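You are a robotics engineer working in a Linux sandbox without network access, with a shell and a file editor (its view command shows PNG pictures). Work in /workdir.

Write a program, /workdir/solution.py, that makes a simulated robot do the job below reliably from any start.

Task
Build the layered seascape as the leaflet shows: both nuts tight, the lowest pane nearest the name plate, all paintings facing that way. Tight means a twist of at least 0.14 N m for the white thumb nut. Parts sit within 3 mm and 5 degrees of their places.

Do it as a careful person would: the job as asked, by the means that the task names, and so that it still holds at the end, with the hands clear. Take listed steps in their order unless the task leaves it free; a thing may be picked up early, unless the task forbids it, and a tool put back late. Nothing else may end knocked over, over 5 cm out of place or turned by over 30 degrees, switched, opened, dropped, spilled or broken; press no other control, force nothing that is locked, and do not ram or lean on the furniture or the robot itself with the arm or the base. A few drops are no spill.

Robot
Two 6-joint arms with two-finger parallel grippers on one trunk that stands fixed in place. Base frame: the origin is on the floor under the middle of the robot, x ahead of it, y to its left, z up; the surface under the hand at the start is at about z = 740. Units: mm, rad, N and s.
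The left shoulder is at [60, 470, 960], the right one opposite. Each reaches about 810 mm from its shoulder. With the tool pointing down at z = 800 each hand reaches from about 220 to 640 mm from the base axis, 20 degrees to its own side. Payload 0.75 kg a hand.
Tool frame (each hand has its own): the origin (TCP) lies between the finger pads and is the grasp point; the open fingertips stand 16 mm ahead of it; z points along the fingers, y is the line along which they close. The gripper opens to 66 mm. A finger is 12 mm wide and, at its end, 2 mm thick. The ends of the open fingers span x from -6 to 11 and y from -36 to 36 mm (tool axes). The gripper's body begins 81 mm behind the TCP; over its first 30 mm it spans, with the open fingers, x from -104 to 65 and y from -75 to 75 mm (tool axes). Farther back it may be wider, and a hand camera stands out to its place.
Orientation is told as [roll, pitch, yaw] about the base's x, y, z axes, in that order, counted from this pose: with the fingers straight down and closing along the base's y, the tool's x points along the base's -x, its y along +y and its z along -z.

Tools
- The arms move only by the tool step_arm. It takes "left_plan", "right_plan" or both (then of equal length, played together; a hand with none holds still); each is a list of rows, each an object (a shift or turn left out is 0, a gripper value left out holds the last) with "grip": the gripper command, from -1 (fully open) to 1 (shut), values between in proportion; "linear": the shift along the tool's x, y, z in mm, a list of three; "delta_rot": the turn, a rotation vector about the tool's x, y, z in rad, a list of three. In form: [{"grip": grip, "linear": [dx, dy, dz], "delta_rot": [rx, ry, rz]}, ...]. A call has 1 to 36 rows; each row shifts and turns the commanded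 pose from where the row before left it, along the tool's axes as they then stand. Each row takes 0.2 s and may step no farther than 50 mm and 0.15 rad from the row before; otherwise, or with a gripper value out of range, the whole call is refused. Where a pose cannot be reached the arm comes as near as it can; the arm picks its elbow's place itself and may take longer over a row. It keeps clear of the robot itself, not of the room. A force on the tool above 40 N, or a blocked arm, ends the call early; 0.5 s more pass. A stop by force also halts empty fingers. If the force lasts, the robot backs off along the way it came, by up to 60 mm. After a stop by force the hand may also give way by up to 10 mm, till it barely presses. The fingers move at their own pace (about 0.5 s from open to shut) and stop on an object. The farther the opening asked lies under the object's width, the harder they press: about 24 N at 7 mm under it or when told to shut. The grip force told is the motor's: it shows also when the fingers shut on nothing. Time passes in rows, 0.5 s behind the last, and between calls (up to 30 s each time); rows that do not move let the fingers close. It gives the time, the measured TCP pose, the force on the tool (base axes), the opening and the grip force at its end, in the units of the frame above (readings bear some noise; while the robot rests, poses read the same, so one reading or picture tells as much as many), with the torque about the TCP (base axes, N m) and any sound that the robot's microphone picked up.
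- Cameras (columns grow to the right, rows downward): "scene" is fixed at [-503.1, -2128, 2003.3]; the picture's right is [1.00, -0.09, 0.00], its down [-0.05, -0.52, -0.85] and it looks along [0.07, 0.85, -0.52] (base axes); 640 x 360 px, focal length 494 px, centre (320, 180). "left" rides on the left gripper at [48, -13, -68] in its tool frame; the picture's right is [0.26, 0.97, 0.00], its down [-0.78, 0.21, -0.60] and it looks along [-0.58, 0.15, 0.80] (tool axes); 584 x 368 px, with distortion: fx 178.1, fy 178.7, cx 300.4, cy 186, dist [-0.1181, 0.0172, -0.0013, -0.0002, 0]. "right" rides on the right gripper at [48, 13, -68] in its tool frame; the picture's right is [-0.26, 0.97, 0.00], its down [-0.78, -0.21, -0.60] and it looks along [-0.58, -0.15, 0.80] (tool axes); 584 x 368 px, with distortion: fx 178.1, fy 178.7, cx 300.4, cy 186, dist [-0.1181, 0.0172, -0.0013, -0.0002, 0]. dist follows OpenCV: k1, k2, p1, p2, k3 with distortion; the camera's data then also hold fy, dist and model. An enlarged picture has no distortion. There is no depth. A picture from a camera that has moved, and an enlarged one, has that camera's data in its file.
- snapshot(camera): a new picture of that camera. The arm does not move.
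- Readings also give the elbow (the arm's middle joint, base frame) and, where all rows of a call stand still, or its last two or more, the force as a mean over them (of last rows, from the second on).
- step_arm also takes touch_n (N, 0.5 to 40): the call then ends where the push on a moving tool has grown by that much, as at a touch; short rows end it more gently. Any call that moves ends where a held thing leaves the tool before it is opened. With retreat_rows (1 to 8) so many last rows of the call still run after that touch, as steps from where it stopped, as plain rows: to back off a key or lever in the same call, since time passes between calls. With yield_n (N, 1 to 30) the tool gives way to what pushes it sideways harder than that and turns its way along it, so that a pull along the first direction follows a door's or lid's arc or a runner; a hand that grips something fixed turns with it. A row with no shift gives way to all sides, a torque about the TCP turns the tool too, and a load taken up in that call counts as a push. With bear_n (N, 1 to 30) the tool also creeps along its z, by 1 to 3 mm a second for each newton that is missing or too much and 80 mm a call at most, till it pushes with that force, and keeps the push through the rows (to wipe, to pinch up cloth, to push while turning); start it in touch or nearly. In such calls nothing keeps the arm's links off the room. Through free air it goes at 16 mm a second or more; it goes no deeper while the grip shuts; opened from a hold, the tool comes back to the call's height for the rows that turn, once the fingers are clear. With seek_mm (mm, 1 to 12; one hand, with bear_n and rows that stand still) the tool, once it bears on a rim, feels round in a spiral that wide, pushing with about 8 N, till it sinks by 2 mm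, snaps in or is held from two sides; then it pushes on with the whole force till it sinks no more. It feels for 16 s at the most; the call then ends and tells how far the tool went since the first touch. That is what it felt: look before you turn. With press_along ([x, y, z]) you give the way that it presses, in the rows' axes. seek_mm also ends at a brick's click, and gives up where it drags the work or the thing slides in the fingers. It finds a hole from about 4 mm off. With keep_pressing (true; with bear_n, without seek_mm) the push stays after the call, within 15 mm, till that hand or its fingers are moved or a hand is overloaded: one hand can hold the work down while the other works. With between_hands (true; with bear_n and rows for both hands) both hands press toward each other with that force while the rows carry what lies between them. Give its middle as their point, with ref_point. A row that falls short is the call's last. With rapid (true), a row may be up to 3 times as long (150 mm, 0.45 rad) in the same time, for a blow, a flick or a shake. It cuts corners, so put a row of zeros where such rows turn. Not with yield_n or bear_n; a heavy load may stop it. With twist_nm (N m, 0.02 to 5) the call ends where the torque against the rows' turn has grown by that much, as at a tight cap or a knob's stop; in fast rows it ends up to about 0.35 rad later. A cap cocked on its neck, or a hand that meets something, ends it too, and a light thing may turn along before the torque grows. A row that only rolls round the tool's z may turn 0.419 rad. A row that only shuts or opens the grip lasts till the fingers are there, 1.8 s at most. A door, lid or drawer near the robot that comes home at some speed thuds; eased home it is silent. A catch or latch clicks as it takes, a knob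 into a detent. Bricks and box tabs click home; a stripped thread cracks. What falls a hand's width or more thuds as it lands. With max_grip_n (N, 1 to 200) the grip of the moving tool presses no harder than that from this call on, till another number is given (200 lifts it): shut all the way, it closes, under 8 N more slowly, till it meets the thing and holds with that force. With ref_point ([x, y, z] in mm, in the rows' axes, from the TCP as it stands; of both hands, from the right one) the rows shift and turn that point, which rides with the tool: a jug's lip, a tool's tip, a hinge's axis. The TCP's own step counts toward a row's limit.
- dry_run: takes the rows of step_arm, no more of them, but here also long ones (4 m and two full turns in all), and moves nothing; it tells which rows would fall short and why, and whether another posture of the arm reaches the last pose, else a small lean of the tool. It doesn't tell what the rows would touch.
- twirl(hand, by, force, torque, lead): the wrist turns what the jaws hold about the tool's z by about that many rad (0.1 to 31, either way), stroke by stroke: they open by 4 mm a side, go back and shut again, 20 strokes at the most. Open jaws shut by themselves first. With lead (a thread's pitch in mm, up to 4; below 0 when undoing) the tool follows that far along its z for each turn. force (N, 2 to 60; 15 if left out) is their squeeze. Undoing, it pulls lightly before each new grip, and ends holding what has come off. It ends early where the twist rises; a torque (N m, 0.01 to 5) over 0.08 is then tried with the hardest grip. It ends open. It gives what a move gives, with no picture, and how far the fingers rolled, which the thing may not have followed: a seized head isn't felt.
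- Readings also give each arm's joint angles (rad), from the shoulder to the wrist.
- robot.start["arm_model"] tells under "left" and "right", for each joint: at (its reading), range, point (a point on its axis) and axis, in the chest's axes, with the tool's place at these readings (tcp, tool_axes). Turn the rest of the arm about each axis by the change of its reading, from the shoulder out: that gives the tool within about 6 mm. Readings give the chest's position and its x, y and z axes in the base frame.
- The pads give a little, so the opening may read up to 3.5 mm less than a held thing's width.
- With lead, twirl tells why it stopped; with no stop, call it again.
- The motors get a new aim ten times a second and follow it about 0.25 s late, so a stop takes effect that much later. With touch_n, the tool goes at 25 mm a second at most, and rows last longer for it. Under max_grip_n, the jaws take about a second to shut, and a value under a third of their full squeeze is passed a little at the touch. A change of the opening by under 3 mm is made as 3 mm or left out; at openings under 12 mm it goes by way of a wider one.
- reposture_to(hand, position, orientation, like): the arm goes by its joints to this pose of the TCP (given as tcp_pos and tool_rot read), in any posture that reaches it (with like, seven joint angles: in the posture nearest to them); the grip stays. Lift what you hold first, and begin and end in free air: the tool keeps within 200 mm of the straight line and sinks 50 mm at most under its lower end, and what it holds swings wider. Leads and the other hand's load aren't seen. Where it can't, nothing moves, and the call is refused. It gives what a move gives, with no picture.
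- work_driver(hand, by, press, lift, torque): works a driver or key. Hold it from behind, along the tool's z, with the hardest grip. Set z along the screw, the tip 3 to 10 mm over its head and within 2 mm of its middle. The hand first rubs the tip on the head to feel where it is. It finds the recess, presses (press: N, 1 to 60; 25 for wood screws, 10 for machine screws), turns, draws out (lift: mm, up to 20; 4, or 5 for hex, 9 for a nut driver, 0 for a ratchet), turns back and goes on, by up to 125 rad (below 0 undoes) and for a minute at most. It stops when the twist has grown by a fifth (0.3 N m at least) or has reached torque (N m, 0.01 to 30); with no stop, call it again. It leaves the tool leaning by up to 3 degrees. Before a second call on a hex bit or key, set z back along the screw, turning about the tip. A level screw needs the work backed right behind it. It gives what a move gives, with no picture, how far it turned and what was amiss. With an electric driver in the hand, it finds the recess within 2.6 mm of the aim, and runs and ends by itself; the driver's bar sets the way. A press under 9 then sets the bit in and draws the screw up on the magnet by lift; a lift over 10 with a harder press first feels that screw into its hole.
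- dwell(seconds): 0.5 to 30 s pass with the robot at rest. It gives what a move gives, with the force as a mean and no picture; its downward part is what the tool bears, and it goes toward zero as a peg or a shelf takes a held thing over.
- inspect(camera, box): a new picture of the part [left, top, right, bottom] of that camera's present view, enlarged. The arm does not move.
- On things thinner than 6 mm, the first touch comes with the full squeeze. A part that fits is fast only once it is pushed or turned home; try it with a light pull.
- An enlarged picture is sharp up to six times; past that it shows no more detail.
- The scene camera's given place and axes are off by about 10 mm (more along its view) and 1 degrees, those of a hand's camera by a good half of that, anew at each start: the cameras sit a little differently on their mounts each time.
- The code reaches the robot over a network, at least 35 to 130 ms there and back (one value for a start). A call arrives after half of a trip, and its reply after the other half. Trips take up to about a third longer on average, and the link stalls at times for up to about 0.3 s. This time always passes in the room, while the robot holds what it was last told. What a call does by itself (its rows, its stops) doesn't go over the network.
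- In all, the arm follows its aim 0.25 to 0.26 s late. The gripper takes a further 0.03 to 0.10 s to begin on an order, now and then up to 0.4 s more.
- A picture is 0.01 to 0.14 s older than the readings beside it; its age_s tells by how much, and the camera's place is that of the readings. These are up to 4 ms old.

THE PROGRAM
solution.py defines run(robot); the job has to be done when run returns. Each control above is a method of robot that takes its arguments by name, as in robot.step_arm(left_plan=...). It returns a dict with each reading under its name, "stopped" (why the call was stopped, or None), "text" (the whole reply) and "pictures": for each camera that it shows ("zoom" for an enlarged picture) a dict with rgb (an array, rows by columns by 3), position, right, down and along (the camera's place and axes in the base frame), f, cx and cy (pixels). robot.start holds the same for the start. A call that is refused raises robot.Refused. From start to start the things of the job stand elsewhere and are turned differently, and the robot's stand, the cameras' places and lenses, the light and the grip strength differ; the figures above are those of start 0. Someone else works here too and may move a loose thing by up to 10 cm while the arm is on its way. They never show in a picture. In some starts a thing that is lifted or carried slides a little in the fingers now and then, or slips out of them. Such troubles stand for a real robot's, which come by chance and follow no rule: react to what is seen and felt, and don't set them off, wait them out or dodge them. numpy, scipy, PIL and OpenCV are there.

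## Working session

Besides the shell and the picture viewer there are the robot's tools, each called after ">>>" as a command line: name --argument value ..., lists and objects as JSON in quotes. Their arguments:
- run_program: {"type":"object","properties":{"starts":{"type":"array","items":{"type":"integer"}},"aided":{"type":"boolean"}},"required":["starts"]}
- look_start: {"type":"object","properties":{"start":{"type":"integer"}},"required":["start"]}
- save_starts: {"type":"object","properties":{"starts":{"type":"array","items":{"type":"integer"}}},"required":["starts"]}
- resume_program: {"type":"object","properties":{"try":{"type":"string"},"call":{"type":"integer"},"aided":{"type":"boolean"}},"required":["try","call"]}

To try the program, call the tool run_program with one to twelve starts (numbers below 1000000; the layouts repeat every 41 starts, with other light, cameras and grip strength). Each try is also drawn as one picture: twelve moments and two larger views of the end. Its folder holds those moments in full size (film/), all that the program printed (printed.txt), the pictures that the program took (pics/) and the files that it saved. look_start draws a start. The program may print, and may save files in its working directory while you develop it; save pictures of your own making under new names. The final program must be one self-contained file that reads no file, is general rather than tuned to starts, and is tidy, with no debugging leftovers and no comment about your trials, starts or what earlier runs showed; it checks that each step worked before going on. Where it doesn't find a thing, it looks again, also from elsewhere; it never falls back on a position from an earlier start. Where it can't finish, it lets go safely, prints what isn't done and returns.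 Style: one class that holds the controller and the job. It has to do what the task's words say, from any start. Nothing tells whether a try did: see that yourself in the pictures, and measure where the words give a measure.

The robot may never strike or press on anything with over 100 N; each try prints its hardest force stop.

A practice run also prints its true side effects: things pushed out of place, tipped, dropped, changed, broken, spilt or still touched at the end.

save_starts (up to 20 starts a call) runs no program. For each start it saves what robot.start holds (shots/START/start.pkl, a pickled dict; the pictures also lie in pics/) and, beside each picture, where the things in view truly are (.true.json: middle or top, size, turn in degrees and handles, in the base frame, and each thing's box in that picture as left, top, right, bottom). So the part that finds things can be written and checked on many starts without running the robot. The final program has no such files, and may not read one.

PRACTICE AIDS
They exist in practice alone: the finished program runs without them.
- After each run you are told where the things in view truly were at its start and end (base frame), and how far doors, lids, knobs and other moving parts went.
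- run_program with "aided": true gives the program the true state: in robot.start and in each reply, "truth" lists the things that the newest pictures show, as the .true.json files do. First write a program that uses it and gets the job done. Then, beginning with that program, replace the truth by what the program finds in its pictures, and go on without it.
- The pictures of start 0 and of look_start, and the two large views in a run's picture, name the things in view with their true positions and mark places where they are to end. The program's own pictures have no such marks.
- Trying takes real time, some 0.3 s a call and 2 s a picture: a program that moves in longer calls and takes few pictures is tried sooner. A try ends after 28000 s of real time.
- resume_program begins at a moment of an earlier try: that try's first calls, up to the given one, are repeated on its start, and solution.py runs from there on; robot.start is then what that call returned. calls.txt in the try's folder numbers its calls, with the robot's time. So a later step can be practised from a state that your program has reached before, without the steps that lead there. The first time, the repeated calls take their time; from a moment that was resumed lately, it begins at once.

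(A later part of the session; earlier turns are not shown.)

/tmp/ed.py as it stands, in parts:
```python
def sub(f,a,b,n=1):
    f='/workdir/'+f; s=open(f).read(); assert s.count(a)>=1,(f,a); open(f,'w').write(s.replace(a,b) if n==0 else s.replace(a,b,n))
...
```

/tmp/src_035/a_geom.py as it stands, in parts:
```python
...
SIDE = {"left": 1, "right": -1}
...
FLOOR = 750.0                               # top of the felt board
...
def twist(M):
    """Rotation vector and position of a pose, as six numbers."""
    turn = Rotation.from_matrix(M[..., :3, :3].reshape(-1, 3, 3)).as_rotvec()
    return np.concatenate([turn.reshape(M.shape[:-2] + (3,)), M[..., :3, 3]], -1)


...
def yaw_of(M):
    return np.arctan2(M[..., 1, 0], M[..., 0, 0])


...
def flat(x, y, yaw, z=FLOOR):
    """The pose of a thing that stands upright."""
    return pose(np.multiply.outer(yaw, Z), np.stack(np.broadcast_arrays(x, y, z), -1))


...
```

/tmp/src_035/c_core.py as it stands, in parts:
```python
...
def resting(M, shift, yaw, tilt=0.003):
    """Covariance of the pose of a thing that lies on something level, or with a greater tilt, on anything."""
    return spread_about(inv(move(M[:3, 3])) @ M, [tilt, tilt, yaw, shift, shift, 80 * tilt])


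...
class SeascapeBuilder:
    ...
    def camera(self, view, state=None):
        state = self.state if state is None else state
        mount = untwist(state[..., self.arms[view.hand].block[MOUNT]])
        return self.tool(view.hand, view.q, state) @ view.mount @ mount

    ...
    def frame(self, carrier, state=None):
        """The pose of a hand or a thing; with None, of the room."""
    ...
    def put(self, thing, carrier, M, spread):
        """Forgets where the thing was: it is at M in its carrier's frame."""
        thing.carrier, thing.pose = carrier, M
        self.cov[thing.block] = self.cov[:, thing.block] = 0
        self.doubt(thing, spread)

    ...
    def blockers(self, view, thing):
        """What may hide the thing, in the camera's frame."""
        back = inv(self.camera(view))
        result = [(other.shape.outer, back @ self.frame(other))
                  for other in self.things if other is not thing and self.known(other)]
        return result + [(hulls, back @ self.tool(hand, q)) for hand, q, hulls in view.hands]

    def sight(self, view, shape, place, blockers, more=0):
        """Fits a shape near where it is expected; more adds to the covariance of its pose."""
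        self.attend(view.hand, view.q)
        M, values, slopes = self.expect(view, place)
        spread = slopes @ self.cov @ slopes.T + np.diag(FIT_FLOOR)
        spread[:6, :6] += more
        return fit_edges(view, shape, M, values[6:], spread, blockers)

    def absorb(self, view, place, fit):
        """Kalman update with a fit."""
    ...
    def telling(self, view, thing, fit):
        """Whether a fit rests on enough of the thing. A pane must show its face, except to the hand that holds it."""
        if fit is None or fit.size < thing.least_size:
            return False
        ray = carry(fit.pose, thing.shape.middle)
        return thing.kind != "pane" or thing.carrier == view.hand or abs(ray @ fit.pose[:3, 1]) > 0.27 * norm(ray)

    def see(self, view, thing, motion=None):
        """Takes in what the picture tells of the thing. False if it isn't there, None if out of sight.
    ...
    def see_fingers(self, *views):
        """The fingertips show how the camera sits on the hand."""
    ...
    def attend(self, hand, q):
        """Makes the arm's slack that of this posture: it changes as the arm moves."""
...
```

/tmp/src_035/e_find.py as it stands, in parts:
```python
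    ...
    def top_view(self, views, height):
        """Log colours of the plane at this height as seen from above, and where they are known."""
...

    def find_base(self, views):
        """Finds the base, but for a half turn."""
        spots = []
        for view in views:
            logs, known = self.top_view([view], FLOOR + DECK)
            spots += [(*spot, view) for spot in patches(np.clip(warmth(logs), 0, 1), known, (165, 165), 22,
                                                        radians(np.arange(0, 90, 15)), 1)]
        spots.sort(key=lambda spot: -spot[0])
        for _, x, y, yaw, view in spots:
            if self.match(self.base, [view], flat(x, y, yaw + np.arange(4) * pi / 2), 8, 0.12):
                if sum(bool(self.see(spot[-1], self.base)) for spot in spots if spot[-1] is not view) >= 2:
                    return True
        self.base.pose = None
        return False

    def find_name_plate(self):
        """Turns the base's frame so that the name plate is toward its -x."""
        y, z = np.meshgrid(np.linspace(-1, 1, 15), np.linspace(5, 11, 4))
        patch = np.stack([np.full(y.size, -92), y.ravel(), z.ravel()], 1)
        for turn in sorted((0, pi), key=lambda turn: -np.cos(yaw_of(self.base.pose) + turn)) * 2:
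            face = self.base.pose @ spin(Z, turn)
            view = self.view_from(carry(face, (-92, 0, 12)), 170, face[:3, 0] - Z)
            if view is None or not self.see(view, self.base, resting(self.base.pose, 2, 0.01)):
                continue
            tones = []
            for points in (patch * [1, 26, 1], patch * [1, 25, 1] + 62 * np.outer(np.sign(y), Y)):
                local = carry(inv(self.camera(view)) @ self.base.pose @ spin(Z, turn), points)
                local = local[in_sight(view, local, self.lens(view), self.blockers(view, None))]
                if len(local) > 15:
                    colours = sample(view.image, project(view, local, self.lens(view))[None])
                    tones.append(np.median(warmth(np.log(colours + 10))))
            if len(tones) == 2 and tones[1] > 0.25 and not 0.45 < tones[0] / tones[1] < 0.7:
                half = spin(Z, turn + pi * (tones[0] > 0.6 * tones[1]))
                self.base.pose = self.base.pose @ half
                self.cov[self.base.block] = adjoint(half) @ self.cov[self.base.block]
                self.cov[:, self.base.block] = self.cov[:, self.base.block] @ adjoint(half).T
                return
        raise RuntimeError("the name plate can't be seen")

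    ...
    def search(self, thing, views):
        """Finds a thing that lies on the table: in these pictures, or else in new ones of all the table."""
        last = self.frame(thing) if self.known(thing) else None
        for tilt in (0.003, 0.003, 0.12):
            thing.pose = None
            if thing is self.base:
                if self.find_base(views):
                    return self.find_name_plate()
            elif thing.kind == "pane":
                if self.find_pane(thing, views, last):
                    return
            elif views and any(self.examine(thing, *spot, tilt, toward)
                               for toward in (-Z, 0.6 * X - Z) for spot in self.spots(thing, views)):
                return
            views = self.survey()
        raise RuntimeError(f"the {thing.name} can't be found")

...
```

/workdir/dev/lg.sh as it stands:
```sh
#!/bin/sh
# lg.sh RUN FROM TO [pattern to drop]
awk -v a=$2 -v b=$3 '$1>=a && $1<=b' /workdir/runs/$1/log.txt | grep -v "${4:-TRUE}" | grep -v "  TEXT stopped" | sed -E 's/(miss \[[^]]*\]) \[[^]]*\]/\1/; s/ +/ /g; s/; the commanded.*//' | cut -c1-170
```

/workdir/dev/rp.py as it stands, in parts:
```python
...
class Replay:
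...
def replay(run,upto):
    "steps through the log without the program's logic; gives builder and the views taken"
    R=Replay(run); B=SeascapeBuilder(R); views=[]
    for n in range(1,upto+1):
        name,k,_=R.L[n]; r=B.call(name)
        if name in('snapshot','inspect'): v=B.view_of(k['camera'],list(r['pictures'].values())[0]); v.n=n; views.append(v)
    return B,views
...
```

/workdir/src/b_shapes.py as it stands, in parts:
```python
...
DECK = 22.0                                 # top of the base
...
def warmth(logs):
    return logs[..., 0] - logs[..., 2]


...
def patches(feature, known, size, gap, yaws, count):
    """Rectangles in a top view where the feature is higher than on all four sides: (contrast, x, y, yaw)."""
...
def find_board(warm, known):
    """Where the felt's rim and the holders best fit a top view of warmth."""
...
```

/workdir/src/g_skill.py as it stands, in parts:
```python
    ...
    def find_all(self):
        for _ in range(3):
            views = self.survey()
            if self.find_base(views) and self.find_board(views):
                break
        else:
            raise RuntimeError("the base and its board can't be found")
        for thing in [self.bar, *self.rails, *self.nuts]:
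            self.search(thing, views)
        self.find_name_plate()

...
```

```bash
cd /workdir && sh dev/lg.sh 037_start481 0 80 "XXXX" | grep -v "TRUE \(sand\|surf\|wave\|boat\|lighth\|hill\|sunset\|teal\|blue\|green\)" | grep -v "travel\|glide" | cut -c1-170
```

```text
6 TRUE seascape base [435.0, -20.0, 778.0] yaw -90.0 z [750.0, 806.0] tilt=0
6 TRUE light bar [307.0, -62.0, 758.0] yaw -173.0 z [750.0, 766.0] tilt=0
6 TRUE notched rail [445.0, 119.0, 763.0] yaw 90.0 z [750.0, 776.0] tilt=0
6 TRUE notched rail [445.0, -159.0, 763.0] yaw -90.0 z [750.0, 776.0] tilt=0
6 TRUE white thumb nut [271.0, 172.0, 759.0] yaw -92.0 z [750.0, 768.0] tilt=0
6 TRUE white thumb nut [401.0, 322.0, 759.0] yaw -5.0 z [750.0, 768.0] tilt=0
8 TRUE seascape board [505.0, -20.0, 751.0] yaw -90.0 z [740.0, 762.0] tilt=0
10 TRUE seascape leaflet [677.0, -20.0, 883.0] yaw -90.0 z [750.0, 1015.0] tilt=0
16 TRUE white glass block [698.0, 433.0, 751.0] yaw -105.0 z [740.0, 762.0] tilt=0
34 MATCH base
34 MATCH -> False
34 MATCH base
34 see base True 0.89/163/1.0 moved (0.1,0.2,-2.4|1.6,0.8,-0.0) pose (422.9,-6.3,750.0|0.0,-0.0,-173.6)
34 MATCH -> True
34 see base True 0.61/130/2.3 moved (-6.4,-6.0,0.8|-0.8,2.7,2.5) pose (415.6,-3.5,750.0|0.1,-0.0,-170.7)
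34 see base False 0.42/194/2.3 moved (0.1,-0.0,-0.0|-0.0,-0.0,0.0) pose (415.6,-3.5,750.0|0.1,-0.0,-170.7)
34 see base True 0.90/154/3.6 moved (-1.9,7.0,1.9|-0.4,0.1,-0.1) pose (410.6,-4.5,750.0|0.1,-0.0,-172.8)
34 see base False 0.47/156/2.6 moved (0.0,-0.0,-0.0|-0.0,-0.0,-0.0) pose (410.6,-4.5,750.0|0.1,-0.0,-172.8)
34 see base False 0.50/165/3.5 moved (0.0,-0.0,-0.0|-0.0,-0.0,-0.0) pose (410.6,-4.5,750.0|0.1,-0.0,-172.8)
34 see base True 0.82/158/2.6 moved (-0.9,-0.9,3.5|0.4,1.6,-0.2) pose (406.5,-2.1,750.0|0.1,-0.0,-174.7)
34 see base False 0.36/103/1.4 moved (0.0,-0.0,-0.0|-0.0,-0.0,-0.0) pose (406.5,-2.1,750.0|0.1,-0.0,-174.7)
34 see base False 0.59/182/2.0 moved (0.0,-0.0,0.0|-0.0,-0.0,-0.0) pose (406.5,-2.1,750.0|0.1,-0.0,-174.7)
34 see base True 0.87/138/2.6 moved (-2.6,8.2,-1.6|0.8,0.3,-0.2) pose (404.6,-1.8,750.0|0.2,0.1,-175.9)
34 see base True 0.90/152/2.1 moved (4.9,-3.9,0.8|-0.4,-0.1,0.1) pose (405.0,-0.5,750.0|0.2,0.1,-176.4)
34 see base True 0.93/166/0.6 moved (-0.2,-0.3,-0.1|-0.0,0.0,-0.1) pose (405.4,0.1,750.0|0.2,0.1,-176.5)
34 see base None - moved (-0.9,0.2,-0.1|0.0,0.1,-0.0) pose (405.4,0.1,750.0|0.2,0.1,-176.5)
34 see base None 0.55/17/0.6 moved (0.0,-0.0,-0.0|-0.0,-0.0,-0.0) pose (405.4,0.1,750.0|0.2,0.1,-176.5)
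34 see board False 0.31/219/2.4 moved (-0.0,0.0,-0.0|0.0,0.0,-0.0) pose (477.5,5.0,750.0|0.0,0.0,3.0)
34 see board False 0.34/181/2.2 moved (-0.0,0.0,-0.0|0.0,-0.0,-0.0) pose (477.5,5.0,750.0|0.0,0.0,3.0)
34 see board False 0.37/219/1.6 moved (-0.0,0.0,-0.0|0.0,0.0,-0.0) pose (477.5,5.0,750.0|0.0,0.0,3.0)
34 see board False 0.41/166/2.6 moved (-0.0,0.0,-0.0|0.0,0.0,-0.0) pose (477.5,5.0,750.0|0.0,0.0,3.0)
34 see board False 0.45/104/3.2 moved (0.0,0.0,-0.0|0.0,-0.0,-0.0) pose (477.5,5.0,750.0|0.0,0.0,3.0)
34 see board False 0.30/97/2.5 moved (-0.0,0.0,-0.0|0.0,0.0,-0.0) pose (477.5,5.0,750.0|0.0,0.0,3.0)
34 see board True 0.57/115/3.8 moved (11.4,0.7,-5.0|0.4,-1.0,-3.6) pose (481.2,5.1,750.0|0.0,0.0,0.5)
34 see board True 0.52/125/2.2 moved (-0.4,-1.0,-0.3|-0.2,-0.1,0.9) pose (482.7,3.5,750.0|-0.0,0.0,1.1)
34 see board False 0.47/110/1.7 moved (0.3,-0.1,-0.0|0.1,0.1,-0.2) pose (482.7,3.5,750.0|-0.0,0.0,1.1)
34 see board False 0.43/151/3.0 moved (-0.0,-0.0,-0.0|0.0,0.0,-0.0) pose (482.7,3.5,750.0|-0.0,0.0,1.1)
34 see board False 0.41/123/2.3 moved (0.0,0.0,-0.0|0.0,0.0,-0.0) pose (482.7,3.5,750.0|-0.0,0.0,1.1)
34 see board False 0.37/143/2.6 moved (-0.0,0.0,-0.0|0.0,0.0,-0.0) pose (482.7,3.5,750.0|-0.0,0.0,1.1)
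34 see board True 0.53/103/2.4 moved (-1.9,3.6,2.1|0.1,0.0,0.7) pose (484.6,4.4,750.1|-0.1,0.0,1.3)
34 see board True 0.60/98/0.9 moved (-1.2,-0.0,-1.1|-0.1,0.1,0.1) pose (484.7,4.7,750.1|-0.1,0.0,1.3)
34 SEARCH light bar
34 EXAMINE light bar
36 MATCH light bar
36 MATCH -> False
36 EXAMINE -> False
36 EXAMINE light bar
38 MATCH light bar
38 MATCH -> False
38 EXAMINE -> False
38 EXAMINE light bar
40 MATCH light bar
40 see light bar True 0.96/161/1.3 moved (-0.1,-0.1,1.5|-0.1,-0.0,0.0) pose (277.5,-46.4,750.2|-0.0,-0.0,-78.8)
40 MATCH -> True
40 MATCH light bar
40 see light bar True 0.96/161/0.7 moved (0.0,-0.0,0.1|-0.1,-0.1,-0.0) pose (277.3,-46.3,750.3|-0.0,-0.0,-78.8)
40 MATCH -> True
40 MATCH light bar
40 see light bar True 0.97/161/0.7 moved (-0.0,0.0,0.1|0.1,0.0,-0.0) pose (277.3,-46.2,750.2|-0.0,0.0,101.1)
40 MATCH -> True
40 MATCH light bar
40 see light bar True 0.97/161/0.6 moved (-0.0,0.0,0.0|0.1,0.0,-0.0) pose (277.2,-46.2,750.2|-0.0,0.0,101.1)
40 MATCH -> True
40 EXAMINE -> True
40 SEARCH -> None
40 SEARCH rail
40 EXAMINE rail
42 MATCH rail
42 see rail True 0.81/339/0.9 moved (0.0,0.0,-0.5|0.1,0.2,-0.0) pose (421.3,-133.2,750.1|0.1,-0.0,-176.2)
42 MATCH -> True
42 MATCH rail
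42 see rail True 0.81/339/0.4 moved (-0.0,0.0,0.1|0.1,0.1,0.0) pose (421.3,-133.1,750.1|0.1,-0.1,-176.2)
42 MATCH -> True
42 MATCH rail
42 see rail True 0.81/339/0.4 moved (-0.0,0.0,0.1|0.1,0.1,0.0) pose (421.2,-133.0,750.2|0.0,-0.0,-176.2)
42 MATCH -> True
42 MATCH rail
42 see rail True 0.81/339/0.3 moved (-0.0,0.0,0.1|0.1,0.0,0.0) pose (421.2,-133.0,750.2|0.1,-0.1,-176.2)
42 MATCH -> True
42 EXAMINE -> True
42 SEARCH -> None
42 SEARCH rail
42 EXAMINE rail
44 MATCH rail
44 see rail True 0.81/338/2.0 moved (-0.3,-0.0,2.8|0.5,0.7,-0.0) pose (445.5,138.0,750.2|0.0,0.1,-1.2)
44 MATCH -> True
44 MATCH rail
44 see rail True 0.82/386/0.8 moved (0.0,-0.0,-0.0|0.3,0.0,-0.0) pose (446.1,138.2,750.2|0.1,0.1,-1.2)
44 MATCH -> True
44 MATCH rail
44 see rail True 0.82/386/0.7 moved (0.0,-0.0,-0.1|0.1,0.0,-0.0) pose (446.3,138.3,750.2|0.0,0.0,-1.1)
44 MATCH -> True
44 MATCH rail
44 see rail True 0.82/386/0.5 moved (0.0,0.0,-0.1|0.1,0.0,-0.0) pose (446.5,138.4,750.2|0.1,0.0,-1.1)
44 MATCH -> True
44 EXAMINE -> True
44 SEARCH -> None
44 SEARCH nut
44 EXAMINE nut
46 MATCH nut
46 MATCH -> False
46 EXAMINE -> False
46 EXAMINE nut
48 MATCH nut
48 MATCH -> False
48 EXAMINE -> False
48 EXAMINE nut
50 MATCH nut
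50 MATCH -> False
50 EXAMINE -> False
50 EXAMINE nut
52 MATCH nut
52 see nut True 0.81/48/0.8 moved (-0.0,0.0,1.1|0.0,0.0,-0.0) pose (273.0,187.3,750.2|0.0,-0.0,0.1)
52 MATCH -> True
52 MATCH nut
52 see nut True 0.82/48/0.4 moved (-0.0,0.0,0.3|0.0,0.0,-0.0) pose (273.1,187.3,750.2|0.0,-0.0,0.1)
52 MATCH -> True
52 EXAMINE -> True
52 SEARCH -> None
52 SEARCH nut
52 EXAMINE nut
54 MATCH nut
54 see nut True 0.87/49/0.4 moved (-0.0,-0.0,-0.6|0.0,0.1,-0.2) pose (394.3,334.8,750.2|-0.0,0.0,-0.4)
54 MATCH -> True
54 MATCH nut
54 see nut True 0.87/49/0.2 moved (0.0,-0.0,-0.2|0.0,0.0,-0.0) pose (394.5,334.8,750.2|-0.0,0.0,-0.5)
54 MATCH -> True
54 EXAMINE -> True
54 SEARCH -> None
54 FIND_NAME_PLATE
56 see base True 0.86/163/0.7 0.86/163/0.6 0.87/163/0.4 moved (-0.3,0.6,-0.3|0.2,-0.0,0.1) pose (403.6,4.2,749.9|0.1,0.3,-176.0)
56 FIND_NAME_PLATE -> None
56 MARK found t 124.1
56 MOUNT light bar
56 STAGE light bar
56 PLAN light bar ('right', 1, 0.1, np.float64(38.0), '(5.4,0.0,22.3|0.0,16.0,0.0)')
56 STAGE -> ..
56 PICK light bar
56 TAKE_HOLD light bar
59 see light bar True 0.97/160/1.9 0.97/160/1.5 0.97/160/0.9 moved (-1.3,-1.7,1.1|-0.2,0.0,0.1) pose (277.9,-46.8,750.3|-0.0,-0.0,101.2)
59 MATCH light bar
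59 see light bar True 0.97/160/0.4 moved (-0.0,-0.0,0.1|-0.1,-0.1,0.0) pose (277.9,-46.9,750.3|-0.0,-0.1,101.2)
59 MATCH -> True
59 DESCEND right
62 DESCEND -> True
63 grip right 0 -> 20.9 33.4
63 TAKE_HOLD -> True
64 PICK -> True
64 PLACE right
64 INSERT right
66 TRUE light bar [438.0, -19.0, 803.0] yaw -90.0 z [790.0, 816.0] tilt=10
66 see base True 0.91/133/1.3 0.91/133/1.0 0.91/133/0.5 moved (0.6,-0.4,-0.3|-0.3,0.1,-0.1) pose (403.5,4.8,749.9|0.1,-0.0,4.0)
66 see light bar True 0.81/185/1.5 0.81/185/1.2 0.81/186/0.8 moved (-0.9,-0.2,-0.2|0.0,0.1,0.1) pose (-0.4,-0.0,23.2|0.0,163.9,-0.0)
68 TRUE light bar [437.0, -19.0, 794.0] yaw -90.0 z [781.0, 807.0] tilt=10
68 see base True 0.93/123/1.1 0.93/123/0.6 0.93/124/0.3 moved (0.3,-0.1,-0.1|-0.0,0.0,-0.0) pose (403.7,4.8,749.9|0.1,-0.0,4.0)
68 see light bar True 0.83/172/1.4 0.83/173/0.5 0.83/172/0.5 moved (-0.3,-0.0,-0.0|0.0,-0.0,0.0) pose (-0.1,-0.0,23.3|0.0,163.9,-0.0)
73 ENTERED right
74 TRUE light bar [435.0, -19.0, 774.0] yaw -90.0 z [766.0, 783.0] tilt=0
74 see base True 0.93/143/1.1 0.93/143/0.6 0.93/143/0.2 moved (0.7,-0.4,0.0|0.0,-0.0,-0.0) pose (403.8,4.8,749.9|0.1,-0.0,4.0)
74 see light bar True 0.84/149/1.7 0.84/148/0.9 0.84/147/0.4 moved (-0.1,0.0,0.3|0.0,-0.0,0.1) pose (0.1,-0.0,23.2|0.0,163.8,-0.0)
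74 ENTERED -> True
74 INSERT -> True
74 RELEASE right light bar base
75 grip right 38.0 -> 37.8 0.1
76 RELEASE -> None
76 REVIEW right light bar
77 TRUE light bar [435.0, -19.0, 771.0] yaw -90.0 z [763.0, 779.0] tilt=0
77 see base True 0.91/213/1.1 0.91/213/0.9 0.91/213/0.4 moved (0.2,0.1,0.2|0.1,-0.0,0.0) pose (403.8,4.7,749.9|0.2,-0.0,4.0)
77 see light bar True 0.95/122/2.1 0.95/122/0.9 0.95/122/0.2 moved (-0.2,-0.7,0.4|0.1,0.1,-0.1) pose (0.2,0.6,13.4|-0.1,0.1,179.9)
77 REVIEW -> None
77 PLACE -> None
77 MOUNT -> None
77 MARK bar t 154.7
77 MOUNT rail
77 STAGE rail
77 PLAN rail ('right', 0, 0.3, np.float64(49.5), '(-6.8,0.0,24.5|0.0,8.0,0.0)')
77 STAGE -> ..
77 PICK rail
77 TAKE_HOLD rail
80 see rail True 0.77/243/1.5 0.77/243/1.0 0.77/243/0.4 moved (-1.3,0.9,-0.3|0.1,0.0,0.1) pose (422.0,-133.2,750.1|0.0,-0.1,-176.2)
80 MATCH rail
80 see rail True 0.77/243/0.2 moved (-0.0,0.0,-0.0|0.0,-0.0,0.0) pose (422.1,-133.3,750.1|0.0,-0.1,-176.1)
80 MATCH -> True
80 DESCEND right
```

```bash
cd /workdir && cat dev/rec.py; cat /tmp/t15.py | head -60; grep -n "def fit_edges" -A62 src/b_shapes.py; grep -n "def patches" -A26 src/b_shapes.py; grep -n "def slid" -A8 src/*.py; ls runs/037_start481 | grep -v ov; du -sh runs; df -h /workdir | tail -1
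```

```text
import pickle, time, traceback
np.set_printoptions(suppress=True,linewidth=190,precision=2)
def pp(M):
    t=twist(M); return f"({t[3]:.1f},{t[4]:.1f},{t[5]:.1f}|{degrees(t[0]):.1f},{degrees(t[1]):.1f},{degrees(t[2]):.1f})"
class Rec:
    def __init__(s,r):
        s.r=r; s.start=r.start; s.Refused=r.Refused; s.log=[('start',{},s.slim(r.start))]; s.n=0; s.limit=1e9; s.f=open('log.txt','w')
    def slim(s,r): return {**r,'pictures':{c:{k:v for k,v in p.items() if k!='rgb'} for c,p in (r.get('pictures') or {}).items()}}
    def __getattr__(s,name):
        def f(**k):
            r=getattr(s.r,name)(**k); s.n+=1; s.log.append((name,k,s.slim(r)))
            if r.get('t',0)>s.limit: raise KeyboardInterrupt('dev time limit')
            if r.get('stopped'): s.say('STOPPED',name,r['stopped'])
            for l in r['text'].split('\n'):
                if l and not l.startswith(('t:','left_','right_','chest','left joints','right joints')) and name not in('snapshot','inspect'): s.say('  TEXT',l[:200])
            return r
        return f
    def say(s,*a): print(s.n,*a,file=s.f,flush=True)
    def save(s): pickle.dump(s.log,open('log.pkl','wb'))
exec(open('/workdir/dev/rp.py').read())
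# run the logged program, but at chosen calls try the new code on the same state
def probe(run,upto,hook,name):
    os.chdir('/tmp/w'); ns={}; exec(open(f'/workdir/runs/{run}/solution.py').read(),ns); R=Replay(run,upto); S=ns['SeascapeBuilder']; m=getattr(S,name); ns['SHOW']=False
    def f(s,*a,**k):
        import copy
        B=SeascapeBuilder.__new__(SeascapeBuilder); d={k:v for k,v in s.__dict__.items() if k not in('robot','fits','pick')}
        hook(R.n,B,d,a); return m(s,*a,**k)
    setattr(S,name,f)
    try: ns['run'](R)
    except Stop: pass
import copy
def h1(n,B,d,a):
    if a[0].kind=='nut' and n in(43,47,94) and a[3]==5:
        d,a=copy.deepcopy((d,a)); B.__dict__.update(d); t,V,P=a[:3]; rows=[]
        for M in P:
            t.pose=M; x=B.sight(V[0],t.shape,lambda _:M,B.blockers(V[0],t),resting(M,*a[3:])); rows.append((round(float(x.share),2),round(x.size)))
        print(n,rows)
def h2(n,B,d,a):
    if a[1].kind in('rail','bar') and a[1].carrier is None:
        d,a=copy.deepcopy((d,a)); B.__dict__.update(d); v,t=a; ok=B.check(v,t); M=t.pose; t0=time.time(); B.match_along(t,v); print(n,t.name,ok,pp(M),'->',pp(t.pose),f'{time.time()-t0:.1f}s')
if __name__=='__main__':
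    probe('031_start346',95,h1,'match'); probe('031_start333',80,h2,'check')
    for s in (330,338,367,352): probe(f'031_start{s}',126,h2,'check')
349:def fit_edges(view, shape, M, lens, spread, blockers):
350-    """Fits a shape expected at M in the camera's frame; spread is the covariance of pose and lens.
351-
352-    Gives the pose and lens found, the share of the edges that the picture
353-    bears out, and what the picture alone tells about the nine numbers.
354-    """
355-    rng = np.random.default_rng(0)
356-    prior = inv(spread)
357-    gone = np.zeros(9)
358-    for width, starts in ((1.0, 80), (0.3, 24), (0.0, 1), (0.0, 1)):
359-        edges = visible_edges(view, shape, M, lens, blockers)
360-        if edges is None:
361-            return None
362-        J = edges.slope
363-        doubt = width * np.percentile(np.sqrt((J @ spread * J).sum(1)), 80)
364-        reach = np.clip(round(3 * doubt), 3, 50)
365-        offset, strength = edge_peaks(view, edges, reach, shape.bold)
366-        steps = rng.standard_normal((starts, 9)) @ np.linalg.cholesky(spread).T * width
367-        steps[0] = 0
368-        for scale in np.geomspace(np.clip(doubt / 2, 1.2, 8), 1.0, 8 if width else 3):
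369-            miss = offset - (steps @ J.T)[:, :, None]
370-            pull = strength / (1 + (miss / scale) ** 2) ** 2
371-            miss = np.take_along_axis(miss, pull.argmax(2)[..., None], 2)[..., 0]
372-            pull = pull.max(2) * edges.weight / scale ** 2
373-            information = (pull[..., None] * J).transpose(0, 2, 1) @ J
374-            push = (pull * miss) @ J
375-            step = np.linalg.solve(information + prior, (push - (steps + gone) @ prior)[..., None])[..., 0]
376-            steps += step
377-        miss = offset - (steps @ J.T)[:, :, None]
378-        support = (strength * np.exp(-(miss / 1.2) ** 2)).max(2) @ edges.weight
379-        best = np.argmax(support - 0.5 * ((steps + gone) @ prior * (steps + gone)).sum(1))
380-        M, lens, gone = M @ untwist(steps[best, :6]), lens + steps[best, 6:], gone + steps[best]
381-    return Record(pose=M, lens=lens, share=support[0] / edges.weight.sum(), size=edges.weight.sum(),
382-                  information=information[0], push=push[0] - information[0] @ step[0],
383-                  surprise=np.sqrt(gone @ prior @ gone))
384-
385-
386-CELL = 2.5                                  # of the top view of the table
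387-GRID = np.stack(np.meshgrid(np.arange(170, 850, CELL), np.arange(-520, 680, CELL), indexing="ij"), -1)
388-
389-
390-def warmth(logs):
391-    return logs[..., 0] - logs[..., 2]
392-
393-
394-def whiteness(logs):
395-    return logs[..., 2] - 0.5 * abs(warmth(logs) - 0.1)
396-
397-
398-def brownness(logs):
399-    return 0.7 * warmth(logs) - logs[..., 1]
400-
401-
402-def patches(feature, known, size, gap, yaws, count):
403-    """Rectangles in a top view where the feature is higher than on all four sides: (contrast, x, y, yaw)."""
404-    side = int(norm(feature.shape)) + 1
405-    half, rim = np.array(size) / 2 / CELL, 3
406-    best, best_yaw = np.full(feature.shape, -9.0), np.zeros(feature.shape)
407-    for yaw in yaws:
408-        turn = cv2.getRotationMatrix2D((feature.shape[1] / 2, feature.shape[0] / 2), -degrees(yaw), 1)
409-        turn[:, 2] += side / 2 - np.array(feature.shape[::-1]) / 2
410-        layers = cv2.warpAffine(np.dstack([feature * known, known, feature ** 2 * known]).astype(np.float32),
411-                                turn, (side, side))
402:def patches(feature, known, size, gap, yaws, count):
403-    """Rectangles in a top view where the feature is higher than on all four sides: (contrast, x, y, yaw)."""
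404-    side = int(norm(feature.shape)) + 1
405-    half, rim = np.array(size) / 2 / CELL, 3
406-    best, best_yaw = np.full(feature.shape, -9.0), np.zeros(feature.shape)
407-    for yaw in yaws:
408-        turn = cv2.getRotationMatrix2D((feature.shape[1] / 2, feature.shape[0] / 2), -degrees(yaw), 1)
409-        turn[:, 2] += side / 2 - np.array(feature.shape[::-1]) / 2
410-        layers = cv2.warpAffine(np.dstack([feature * known, known, feature ** 2 * known]).astype(np.float32),
411-                                turn, (side, side))
412-        inner = cv2.blur(layers, tuple(int(h * 0.85) * 2 + 1 for h in half[::-1]))
413-        mean = inner[..., 0] / (inner[..., 1] + 1e-6)
414-        rough = np.sqrt(np.maximum(inner[..., 2] / (inner[..., 1] + 1e-6) - mean ** 2, 0))
415-        steps = []
416-        for axis in (0, 1):
417-            kernel = [rim, rim]
418-            kernel[axis] = int(half[1 - axis]) * 2 + 1
419-            strip = cv2.blur(layers[..., :2], tuple(kernel))
420-            for sign in (1, -1):
421-                beside = np.roll(strip, sign * round(half[axis] + gap / CELL + rim / 2), axis)
422-                steps.append((mean * beside[..., 1] - beside[..., 0]) / np.maximum(beside[..., 1], 0.5))
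423-        score = (np.min(steps, 0) + np.mean(steps, 0) - rough) / 2 * (inner[..., 1] > 0.5)
424-        score = cv2.warpAffine(score, turn, feature.shape[::-1], flags=cv2.WARP_INVERSE_MAP | cv2.INTER_LINEAR)
425-        best_yaw[score > best], best = yaw, np.maximum(best, score)
426-    found = []
427-    for _ in range(count):
428-        cell = np.unravel_index(best.argmax(), best.shape)
src/a_geom.py:82:def slid(M, toward):
src/a_geom.py-83-    """The pose, shifted level and turned about the upright till it is like the other one."""
src/a_geom.py-84-    return flat(*toward[:2, 3], yaw_of(toward @ inv(M)), M[2, 3]) @ move(-M[:3, 3]) @ M
src/a_geom.py-85-
src/a_geom.py-86-
src/a_geom.py-87-def line(a, b, step=20):
src/a_geom.py-88-    """Poses from just after a to b, along a straight line."""
src/a_geom.py-89-    way = twist(inv(a) @ b)
src/a_geom.py-90-    count = 1 + int(max(norm(way[3:]), 150 * norm(way[:3])) / step)
calls.txt
ck_bar.pkl
ck_found.pkl
film
film.png
log.pkl
log.txt
pics
printed.txt
solution.py
18G	runs
/dev/vda        252G   26G   56G  32% /
```

```bash
cd /workdir && cat dev/rp.py; ls runs | sed 's/_.*//' | uniq -c | tail -14; ls runs/036_start462/pics | head -5; ls runs/037_start481/pics | head -5; cat runs/037_start481/pics/$(ls runs/037_start481/pics | grep true | head -1) | head -c 600
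```

```text
# replay of a logged run: replies and pictures in the logged order, whatever is asked
exec(open('/workdir/dev/env.py').read())
import glob
class Stop(BaseException): pass
class Replay:
    Refused=ZeroDivisionError
    def __init__(s,run,upto=1e9):
        s.L=pickle.load(open(f'/workdir/runs/{run}/log.pkl','rb')); s.n=0; s.upto=upto; st=int(run.split('start')[1])
        s.files=sorted(glob.glob(f'/workdir/runs/{run}/pics/*.png')); s.dir=f'/workdir/runs/{run}/pics'
        s.pics=[(f,json.load(open(f[:-3]+'json'))) for f in s.files]; s.k=0
        s.start=s.fill(s.L[0][2])
    def fill(s,r):
        r=dict(r); out={}
        for c,p in r['pictures'].items():
            for f,j in s.pics:
                if f.endswith(c+'.png') and np.allclose(j['position'],p['position'],atol=.06) and abs(j['f']-p['f'])<.06 and abs(j['cx']-p['cx'])<.06: out[c]={**p,'rgb':cv2.imread(f)[...,::-1]}; break
            else: out[c]={**p,'rgb':np.zeros((368,584,3),np.uint8)}
        r['pictures']=out; return r
    def __getattr__(s,name):
        def f(**k):
            if s.n>=min(s.upto,len(s.L)-1): raise Stop
            s.n+=1; assert s.L[s.n][0]==name,(s.n,name,s.L[s.n][0]); return s.fill(s.L[s.n][2])
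        return f
def replay(run,upto):
    "steps through the log without the program's logic; gives builder and the views taken"
    R=Replay(run); B=SeascapeBuilder(R); views=[]
    for n in range(1,upto+1):
        name,k,_=R.L[n]; r=B.call(name)
        if name in('snapshot','inspect'): v=B.view_of(k['camera'],list(r['pictures'].values())[0]); v.n=n; views.append(v)
    return B,views
def surveyed(run):
    R=Replay(run); n=[i for i,l in enumerate(R.L) if l[0]=='snapshot'][13]; B,V=replay(run,n)
    B.see_fingers(*V[:7]); B.see_fingers(*V[7:])
    assert B.find_base(V) and B.find_board(V); return B,V,R
     12 022
      8 023
     12 024
      8 025
     12 026
      2 027
     12 029
     12 030
     12 031
     12 032
      1 033
     12 035
     12 036
     12 037
000_left.json
000_left.png
000_right.json
000_right.png
000_scene.json
000_left.json
000_left.png
000_right.json
000_right.png
000_scene.jsoncat: runs/037_start481/pics/: Is a directory
```

```bash
cd /workdir && cat dev/env.py | head -20; cp -r src /tmp/src_037; mkdir -p /tmp/sv /tmp/w; cat > /tmp/t30.py <<'EOF'
exec(open('/workdir/dev/rp.py').read())
import copy,time,sys
def survey_of(run):
    R=Replay(run); n=[i for i,l in enumerate(R.L) if l[0]=='snapshot'][13]; B,V=replay(run,n)
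    B.see_fingers(*V[:7]); B.see_fingers(*V[7:]); return B,V
def test(run,detail=False):
    B,V=survey_of(run); t0=time.process_time(); ok=B.find_base(V); dt=time.process_time()-t0
    if not ok: print(run,'NOT FOUND'); return
    sh=[]
    okb=B.find_board(V)
    out=[]
    for t in (B.base,B.board):
        row=[]
        for v in V:
            f=B.sight(v,t.shape,lambda s:B.frame(t,s),B.blockers(v,t))
            row.append(f.share if B.telling(v,t,f) else np.nan)
        out.append(np.array(row))
    f=lambda r:' '.join('--' if np.isnan(x) else f'{x*100:2.0f}' for x in r)
    print(run[:3],run[9:],f'{dt:.0f}s base',f(out[0][:7]),'|',f(out[0][7:]),' board',f'{np.nanmean(out[1][:7]):.2f} {np.nanmean(out[1][7:]):.2f}',okb,flush=True)
if __name__=='__main__':
    k,n=int(sys.argv[1]),int(sys.argv[2])
    runs=sorted(os.path.basename(d) for p in sys.argv[3:] for d in glob.glob(f'/workdir/runs/{p}*'))
    for run in runs[k::n]:
        try: test(run)
        except Exception as e: print(run,'ERR',repr(e))
EOF
export OMP_NUM_THREADS=1; (timeout 550 python3 /tmp/t30.py 0 2 037 035 031 > /tmp/o0.txt 2>&1 &  timeout 550 python3 /tmp/t30.py 1 2 037 035 031 > /tmp/o1.txt 2>&1; wait); sort /tmp/o0.txt /tmp/o1.txt | tee /tmp/old_fb.txt
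```

```text
import glob,pickle,time,json,sys,os
exec(''.join(open(f).read() for f in sorted(glob.glob('/workdir/src/[a-y]_*.py'))))
np.set_printoptions(suppress=True,linewidth=190,precision=2)
def overlay(view,items,scale=1.5,blockers=()):
    im=cv2.resize(view.image.clip(0,255).astype(np.uint8),None,fx=scale,fy=scale,interpolation=cv2.INTER_CUBIC)
    for it in items:
        shape,M,lens=it[:3]; e=visible_edges(view,shape,M,lens,it[3] if len(it)>3 else blockers)
        if e is None: continue
        for a in (e.pixels+.5)*scale-.5: cv2.circle(im,tuple(int(round(v*4)) for v in a),3,(255,0,255),-1,cv2.LINE_AA,2)
    return im
def sheet(ims,name='/tmp/m.png',cols=2):
    h=max(i.shape[0] for i in ims);w=max(i.shape[1] for i in ims)
    ims=[np.pad(i,((0,h-i.shape[0]),(0,w-i.shape[1]),(0,0))) for i in ims]; ims+=[ims[0]*0]*(-len(ims)%cols)
    cv2.imwrite(name,np.vstack([np.hstack(ims[i:i+cols]) for i in range(0,len(ims),cols)])[...,::-1])
def label(im,t): cv2.putText(im,str(t),(4,16),0,.5,(255,0,0),1,cv2.LINE_AA); return im
def pp(M):
    t=twist(M); return f"({t[3]:.1f},{t[4]:.1f},{t[5]:.1f}|{degrees(t[0]):.1f},{degrees(t[1]):.1f},{degrees(t[2]):.1f})"
def load(d):
    d='/workdir/runs/'+d; L=pickle.load(open(d+'/log.pkl','rb')); F=sorted(glob.glob(d+'/pics/*.png'),key=lambda f:int(f.split('/')[-1].split('_')[0]))
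    for n,(name,k,r) in enumerate(L):
031 330 4s base 94 86 90 86 94 94 94 | 94 93 90 93 89 -- 93  board 0.84 0.83 True
031 332 4s base 94 83 87 79 86 92 91 | 92 91 88 87 90 93 91  board 0.79 0.81 True
031 333 5s base -- 90 91 89 88 93 96 | 95 92 92 91 93 93 89  board 0.86 0.84 True
031 338 5s base 90 83 87 86 85 90 88 | -- 87 88 88 91 93 91  board 0.76 0.83 True
031 346 5s base 92 94 93 92 90 90 91 | 93 89 93 82 93 89 85  board 0.86 0.86 True
031 347 5s base 89 87 84 88 83 87 90 | 90 92 88 92 89 -- 93  board 0.73 0.83 True
031 352 4s base 90 80 86 80 90 -- 88 | 93 87 84 93 92 -- 91  board 0.75 0.87 True
031 355 5s base 92 91 90 91 91 95 94 | 92 93 91 94 87 -- 94  board 0.80 0.86 True
031 357 6s base 94 93 90 94 92 94 95 | 94 94 92 94 89 95 95  board 0.86 0.89 True
031 365 5s base 92 91 93 84 92 -- 90 | 91 92 95 91 94 -- 92  board 0.82 0.88 True
031 366 4s base 94 93 91 94 92 96 96 | 92 85 86 86 88 -- 90  board 0.85 0.76 True
031 367 4s base 94 86 90 88 89 94 92 | 95 92 94 94 94 95 91  board 0.83 0.88 True
035 371 4s base 90 84 87 84 91 95 93 | 94 92 90 94 92 -- 93  board 0.78 0.86 True
035 373 4s base 89 81 85 73 83 86 86 | -- 92 90 91 92 92 95  board 0.75 0.85 True
035 374 4s base -- 85 87 83 86 91 95 | 92 92 90 91 93 92 86  board 0.81 0.81 True
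035 379 4s base 97 87 91 89 88 95 90 | -- 90 91 91 92 94 94  board 0.83 0.84 True
035 381 4s base 95 86 88 83 91 93 91 | -- 85 87 87 90 84 82  board 0.81 0.76 True
035 395 4s base -- 86 89 82 87 92 97 | 95 92 92 90 92 95 92  board 0.80 0.88 True
035 404 4s base -- 86 90 90 85 94 93 | 96 90 91 92 92 94 90  board 0.83 0.83 True
035 406 4s base 91 90 93 83 92 -- 88 | 93 92 95 91 94 86 92  board 0.83 0.90 True
035 407 4s base 93 92 89 91 91 90 94 | 89 90 85 89 89 -- 90  board 0.78 0.75 True
035 408 5s base -- 84 90 82 87 93 92 | 93 91 92 93 94 94 89  board 0.80 0.85 True
035 410 4s base 88 82 88 77 87 88 85 | -- 93 92 90 92 93 93  board 0.73 0.88 True
035 434 4s base 90 75 84 76 85 -- 87 | 94 88 84 93 92 -- 93  board 0.71 0.86 True
037 474 4s base 89 88 88 81 83 92 89 | 97 92 91 95 91 90 95  board 0.73 0.86 True
037 475 4s base 92 86 89 88 92 -- 93 | 91 85 81 92 92 -- 90  board 0.81 0.88 True
037 476 5s base 87 83 83 83 79 -- 90 | 95 93 92 94 91 94 95  board 0.73 0.85 True
037 477 4s base -- 87 90 87 86 94 95 | -- 93 91 91 93 91 94  board 0.84 0.84 True
037 478 5s base 93 89 90 93 92 93 95 | 93 94 93 94 90 95 94  board 0.80 0.87 True
037 479 4s base 91 88 92 88 90 91 93 | 92 -- 92 95 94 87 87  board 0.83 0.87 True
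037 480 5s base 95 93 92 94 92 94 95 | 90 90 86 91 84 92 92  board 0.87 0.78 True
037 481 5s base 57 38 38 43 48 -- 62 | 90 84 89 91 87 -- 93  board 0.39 0.53 True
037 482 4s base 94 88 92 92 92 -- 94 | 93 93 94 93 93 -- 95  board 0.85 0.88 True
037 483 5s base 95 89 86 86 86 92 90 | 92 91 92 92 94 94 92  board 0.81 0.89 True
037 484 5s base 92 89 85 87 84 -- 91 | 94 91 90 93 88 93 95  board 0.74 0.85 True
037 485 5s base 95 87 90 93 92 -- 94 | 93 90 88 94 92 95 92  board 0.85 0.85 True
```

```bash
cd /workdir && python3 - <<'EOF'
exec(open('/tmp/ed.py').read())
s=open('src/e_find.py').read()
a=s.index('    def find_base(self, views):'); b=s.index('    def find_name_plate(self):')
new='''    def base_fits(self, view):
        """The clear fits of the base, in any of its four turns, at the spot where this picture alone shows it."""
        logs, known = self.top_view([view], FLOOR + DECK)
        (_, x, y, yaw), = patches(np.clip(warmth(logs), 0, 1), known, (165, 165), 22, radians(np.arange(0, 90, 15)), 1)
        for M in flat(x, y, yaw + np.arange(4) * pi / 2):
            fit = self.sight(view, self.base.shape, lambda _: M, self.blockers(view, self.base), resting(M, 8, 0.12))
            if self.telling(view, self.base, fit) and fit.share > self.base.least_share + 0.15:
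                yield fit

    def find_base(self, views):
        """Finds the base, but for a half turn; gives the pictures that show it.

        Till then the two arms may disagree by centimetres, so each picture is fitted on its own, the clearest first.
        """
        base, shown = self.base, {}
        base.pose = None
        fits = [(view, fit) for view in views for fit in self.base_fits(view)]
        for view, fit in sorted(fits, key=lambda pair: pair[1].size * (0.6 - pair[1].share)):
            self.attend(view.hand, view.q)
            M = self.camera(view) @ fit.pose
            if base.pose is None:
                level = flat(*M[:2, 3], yaw_of(M))
                self.put(base, None, level, resting(level, 30, 0.12))
            apart = twist(inv(base.pose) @ M)
            if id(view) not in shown and norm(apart[:3]) < 0.5 and norm(apart[3:]) < 120:
                self.absorb(view, functools.partial(self.frame, base), fit)
                shown[id(view)] = view
        return [view for view in views if id(view) in shown or shown and self.see(view, base)]

'''
open('src/e_find.py','w').write(s[:a]+new+s[b:])
sub('src/e_find.py','''                if self.find_base(views):
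                    return self.find_name_plate()''','''                if len(self.find_base(views)) >= 3:
                    return self.find_name_plate()''')
sub('src/g_skill.py','''            if self.find_base(views) and self.find_board(views):
                break''','''            hands = [view.hand for view in self.find_base(views)]
            if min(map(hands.count, SIDE)) >= 3 and self.find_board(views):
                break''')
EOF
sed -n 426,440p src/b_shapes.py
export OMP_NUM_THREADS=1; (timeout 570 python3 /tmp/t30.py 0 2 037 035 > /tmp/o0.txt 2>&1 &  timeout 570 python3 /tmp/t30.py 1 2 037 035 > /tmp/o1.txt 2>&1; wait); sort /tmp/o0.txt /tmp/o1.txt
```

```text
    found = []
    for _ in range(count):
        cell = np.unravel_index(best.argmax(), best.shape)
        found.append((best[cell], *GRID[cell], best_yaw[cell]))
        best[norm(GRID - GRID[cell], axis=2) < max(size) / 4 + 12] = -9
    return found


def find_board(warm, known):
    """Where the felt's rim and the holders best fit a top view of warmth."""
    side = np.arange(-270.0, 100, 5)
    rims = [(np.c_[side, 0 * side + 380 * s], [0, s]) for s in (1, -1)]
    rims.append((np.c_[np.full(150, -275.0), np.linspace(-375, 375, 150)], [-1, 0]))
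    rims += [(np.c_[np.full(12, x - 11.0), np.linspace(y - 25, y + 25, 12)], [1, 0]) for x, y in HOLDERS]
    warmer, colder = (np.vstack([points + 6 * s * np.array(way) for points, way in rims]) for s in (1, -1))
035 371 11s base 90 84 87 84 91 95 93 | 94 92 90 94 92 -- 93  board 0.78 0.86 True
035 373 10s base 89 81 85 73 83 86 87 | -- 92 90 91 92 92 95  board 0.74 0.85 True
035 374 10s base -- 85 87 83 86 91 95 | 92 92 90 90 93 91 86  board 0.81 0.81 True
035 379 10s base 97 87 91 89 87 94 90 | -- 90 91 91 92 94 93  board 0.83 0.84 True
035 381 11s base 95 86 88 83 91 93 91 | -- 85 87 87 90 84 82  board 0.81 0.76 True
035 395 11s base -- 86 89 82 87 92 97 | 95 92 92 90 92 95 92  board 0.80 0.88 True
035 404 11s base -- 86 90 90 85 94 93 | 96 90 91 92 92 94 90  board 0.83 0.83 True
035 406 11s base 91 90 93 83 92 -- 88 | 93 92 95 91 94 86 92  board 0.83 0.90 True
035 407 11s base 93 92 89 92 91 90 94 | 89 90 85 89 88 -- 90  board 0.78 0.75 True
035 408 11s base -- 84 90 82 87 93 92 | 93 91 92 93 94 94 89  board 0.80 0.85 True
035 410 10s base 88 82 88 77 87 88 85 | -- 93 92 90 92 93 93  board 0.73 0.88 True
035 434 11s base 90 75 84 76 85 -- 87 | 94 88 84 93 92 -- 93  board 0.71 0.86 True
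037 474 11s base 89 88 88 81 83 92 89 | 97 92 91 95 90 90 95  board 0.73 0.86 True
037 475 11s base 92 86 89 88 92 -- 93 | 91 85 81 92 92 -- 90  board 0.81 0.88 True
037 476 10s base 87 83 83 83 79 -- 90 | 95 93 92 94 91 94 95  board 0.73 0.85 True
037 477 11s base -- 87 90 87 86 94 95 | -- 93 91 91 93 91 94  board 0.84 0.84 True
037 478 10s base 93 89 90 93 92 93 95 | 93 94 93 94 90 95 94  board 0.80 0.87 True
037 479 10s base 91 88 92 87 90 91 93 | 92 -- 92 95 94 87 87  board 0.83 0.87 True
037 480 10s base 95 93 92 94 92 94 95 | 90 90 86 91 84 92 92  board 0.87 0.78 True
037 481 10s base 95 93 90 92 94 83 95 | 91 84 89 91 87 -- 93  board 0.84 0.83 True
037 482 10s base 94 88 92 91 92 -- 94 | 93 93 94 93 93 -- 95  board 0.85 0.88 True
037 483 10s base 95 89 86 86 86 92 90 | 92 91 92 92 94 94 92  board 0.81 0.89 True
037 484 10s base 92 90 85 87 84 -- 91 | 94 91 90 93 88 93 95  board 0.74 0.85 True
037 485 10s base 95 87 90 93 92 -- 94 | 93 90 88 94 92 95 92  board 0.85 0.85 True
```

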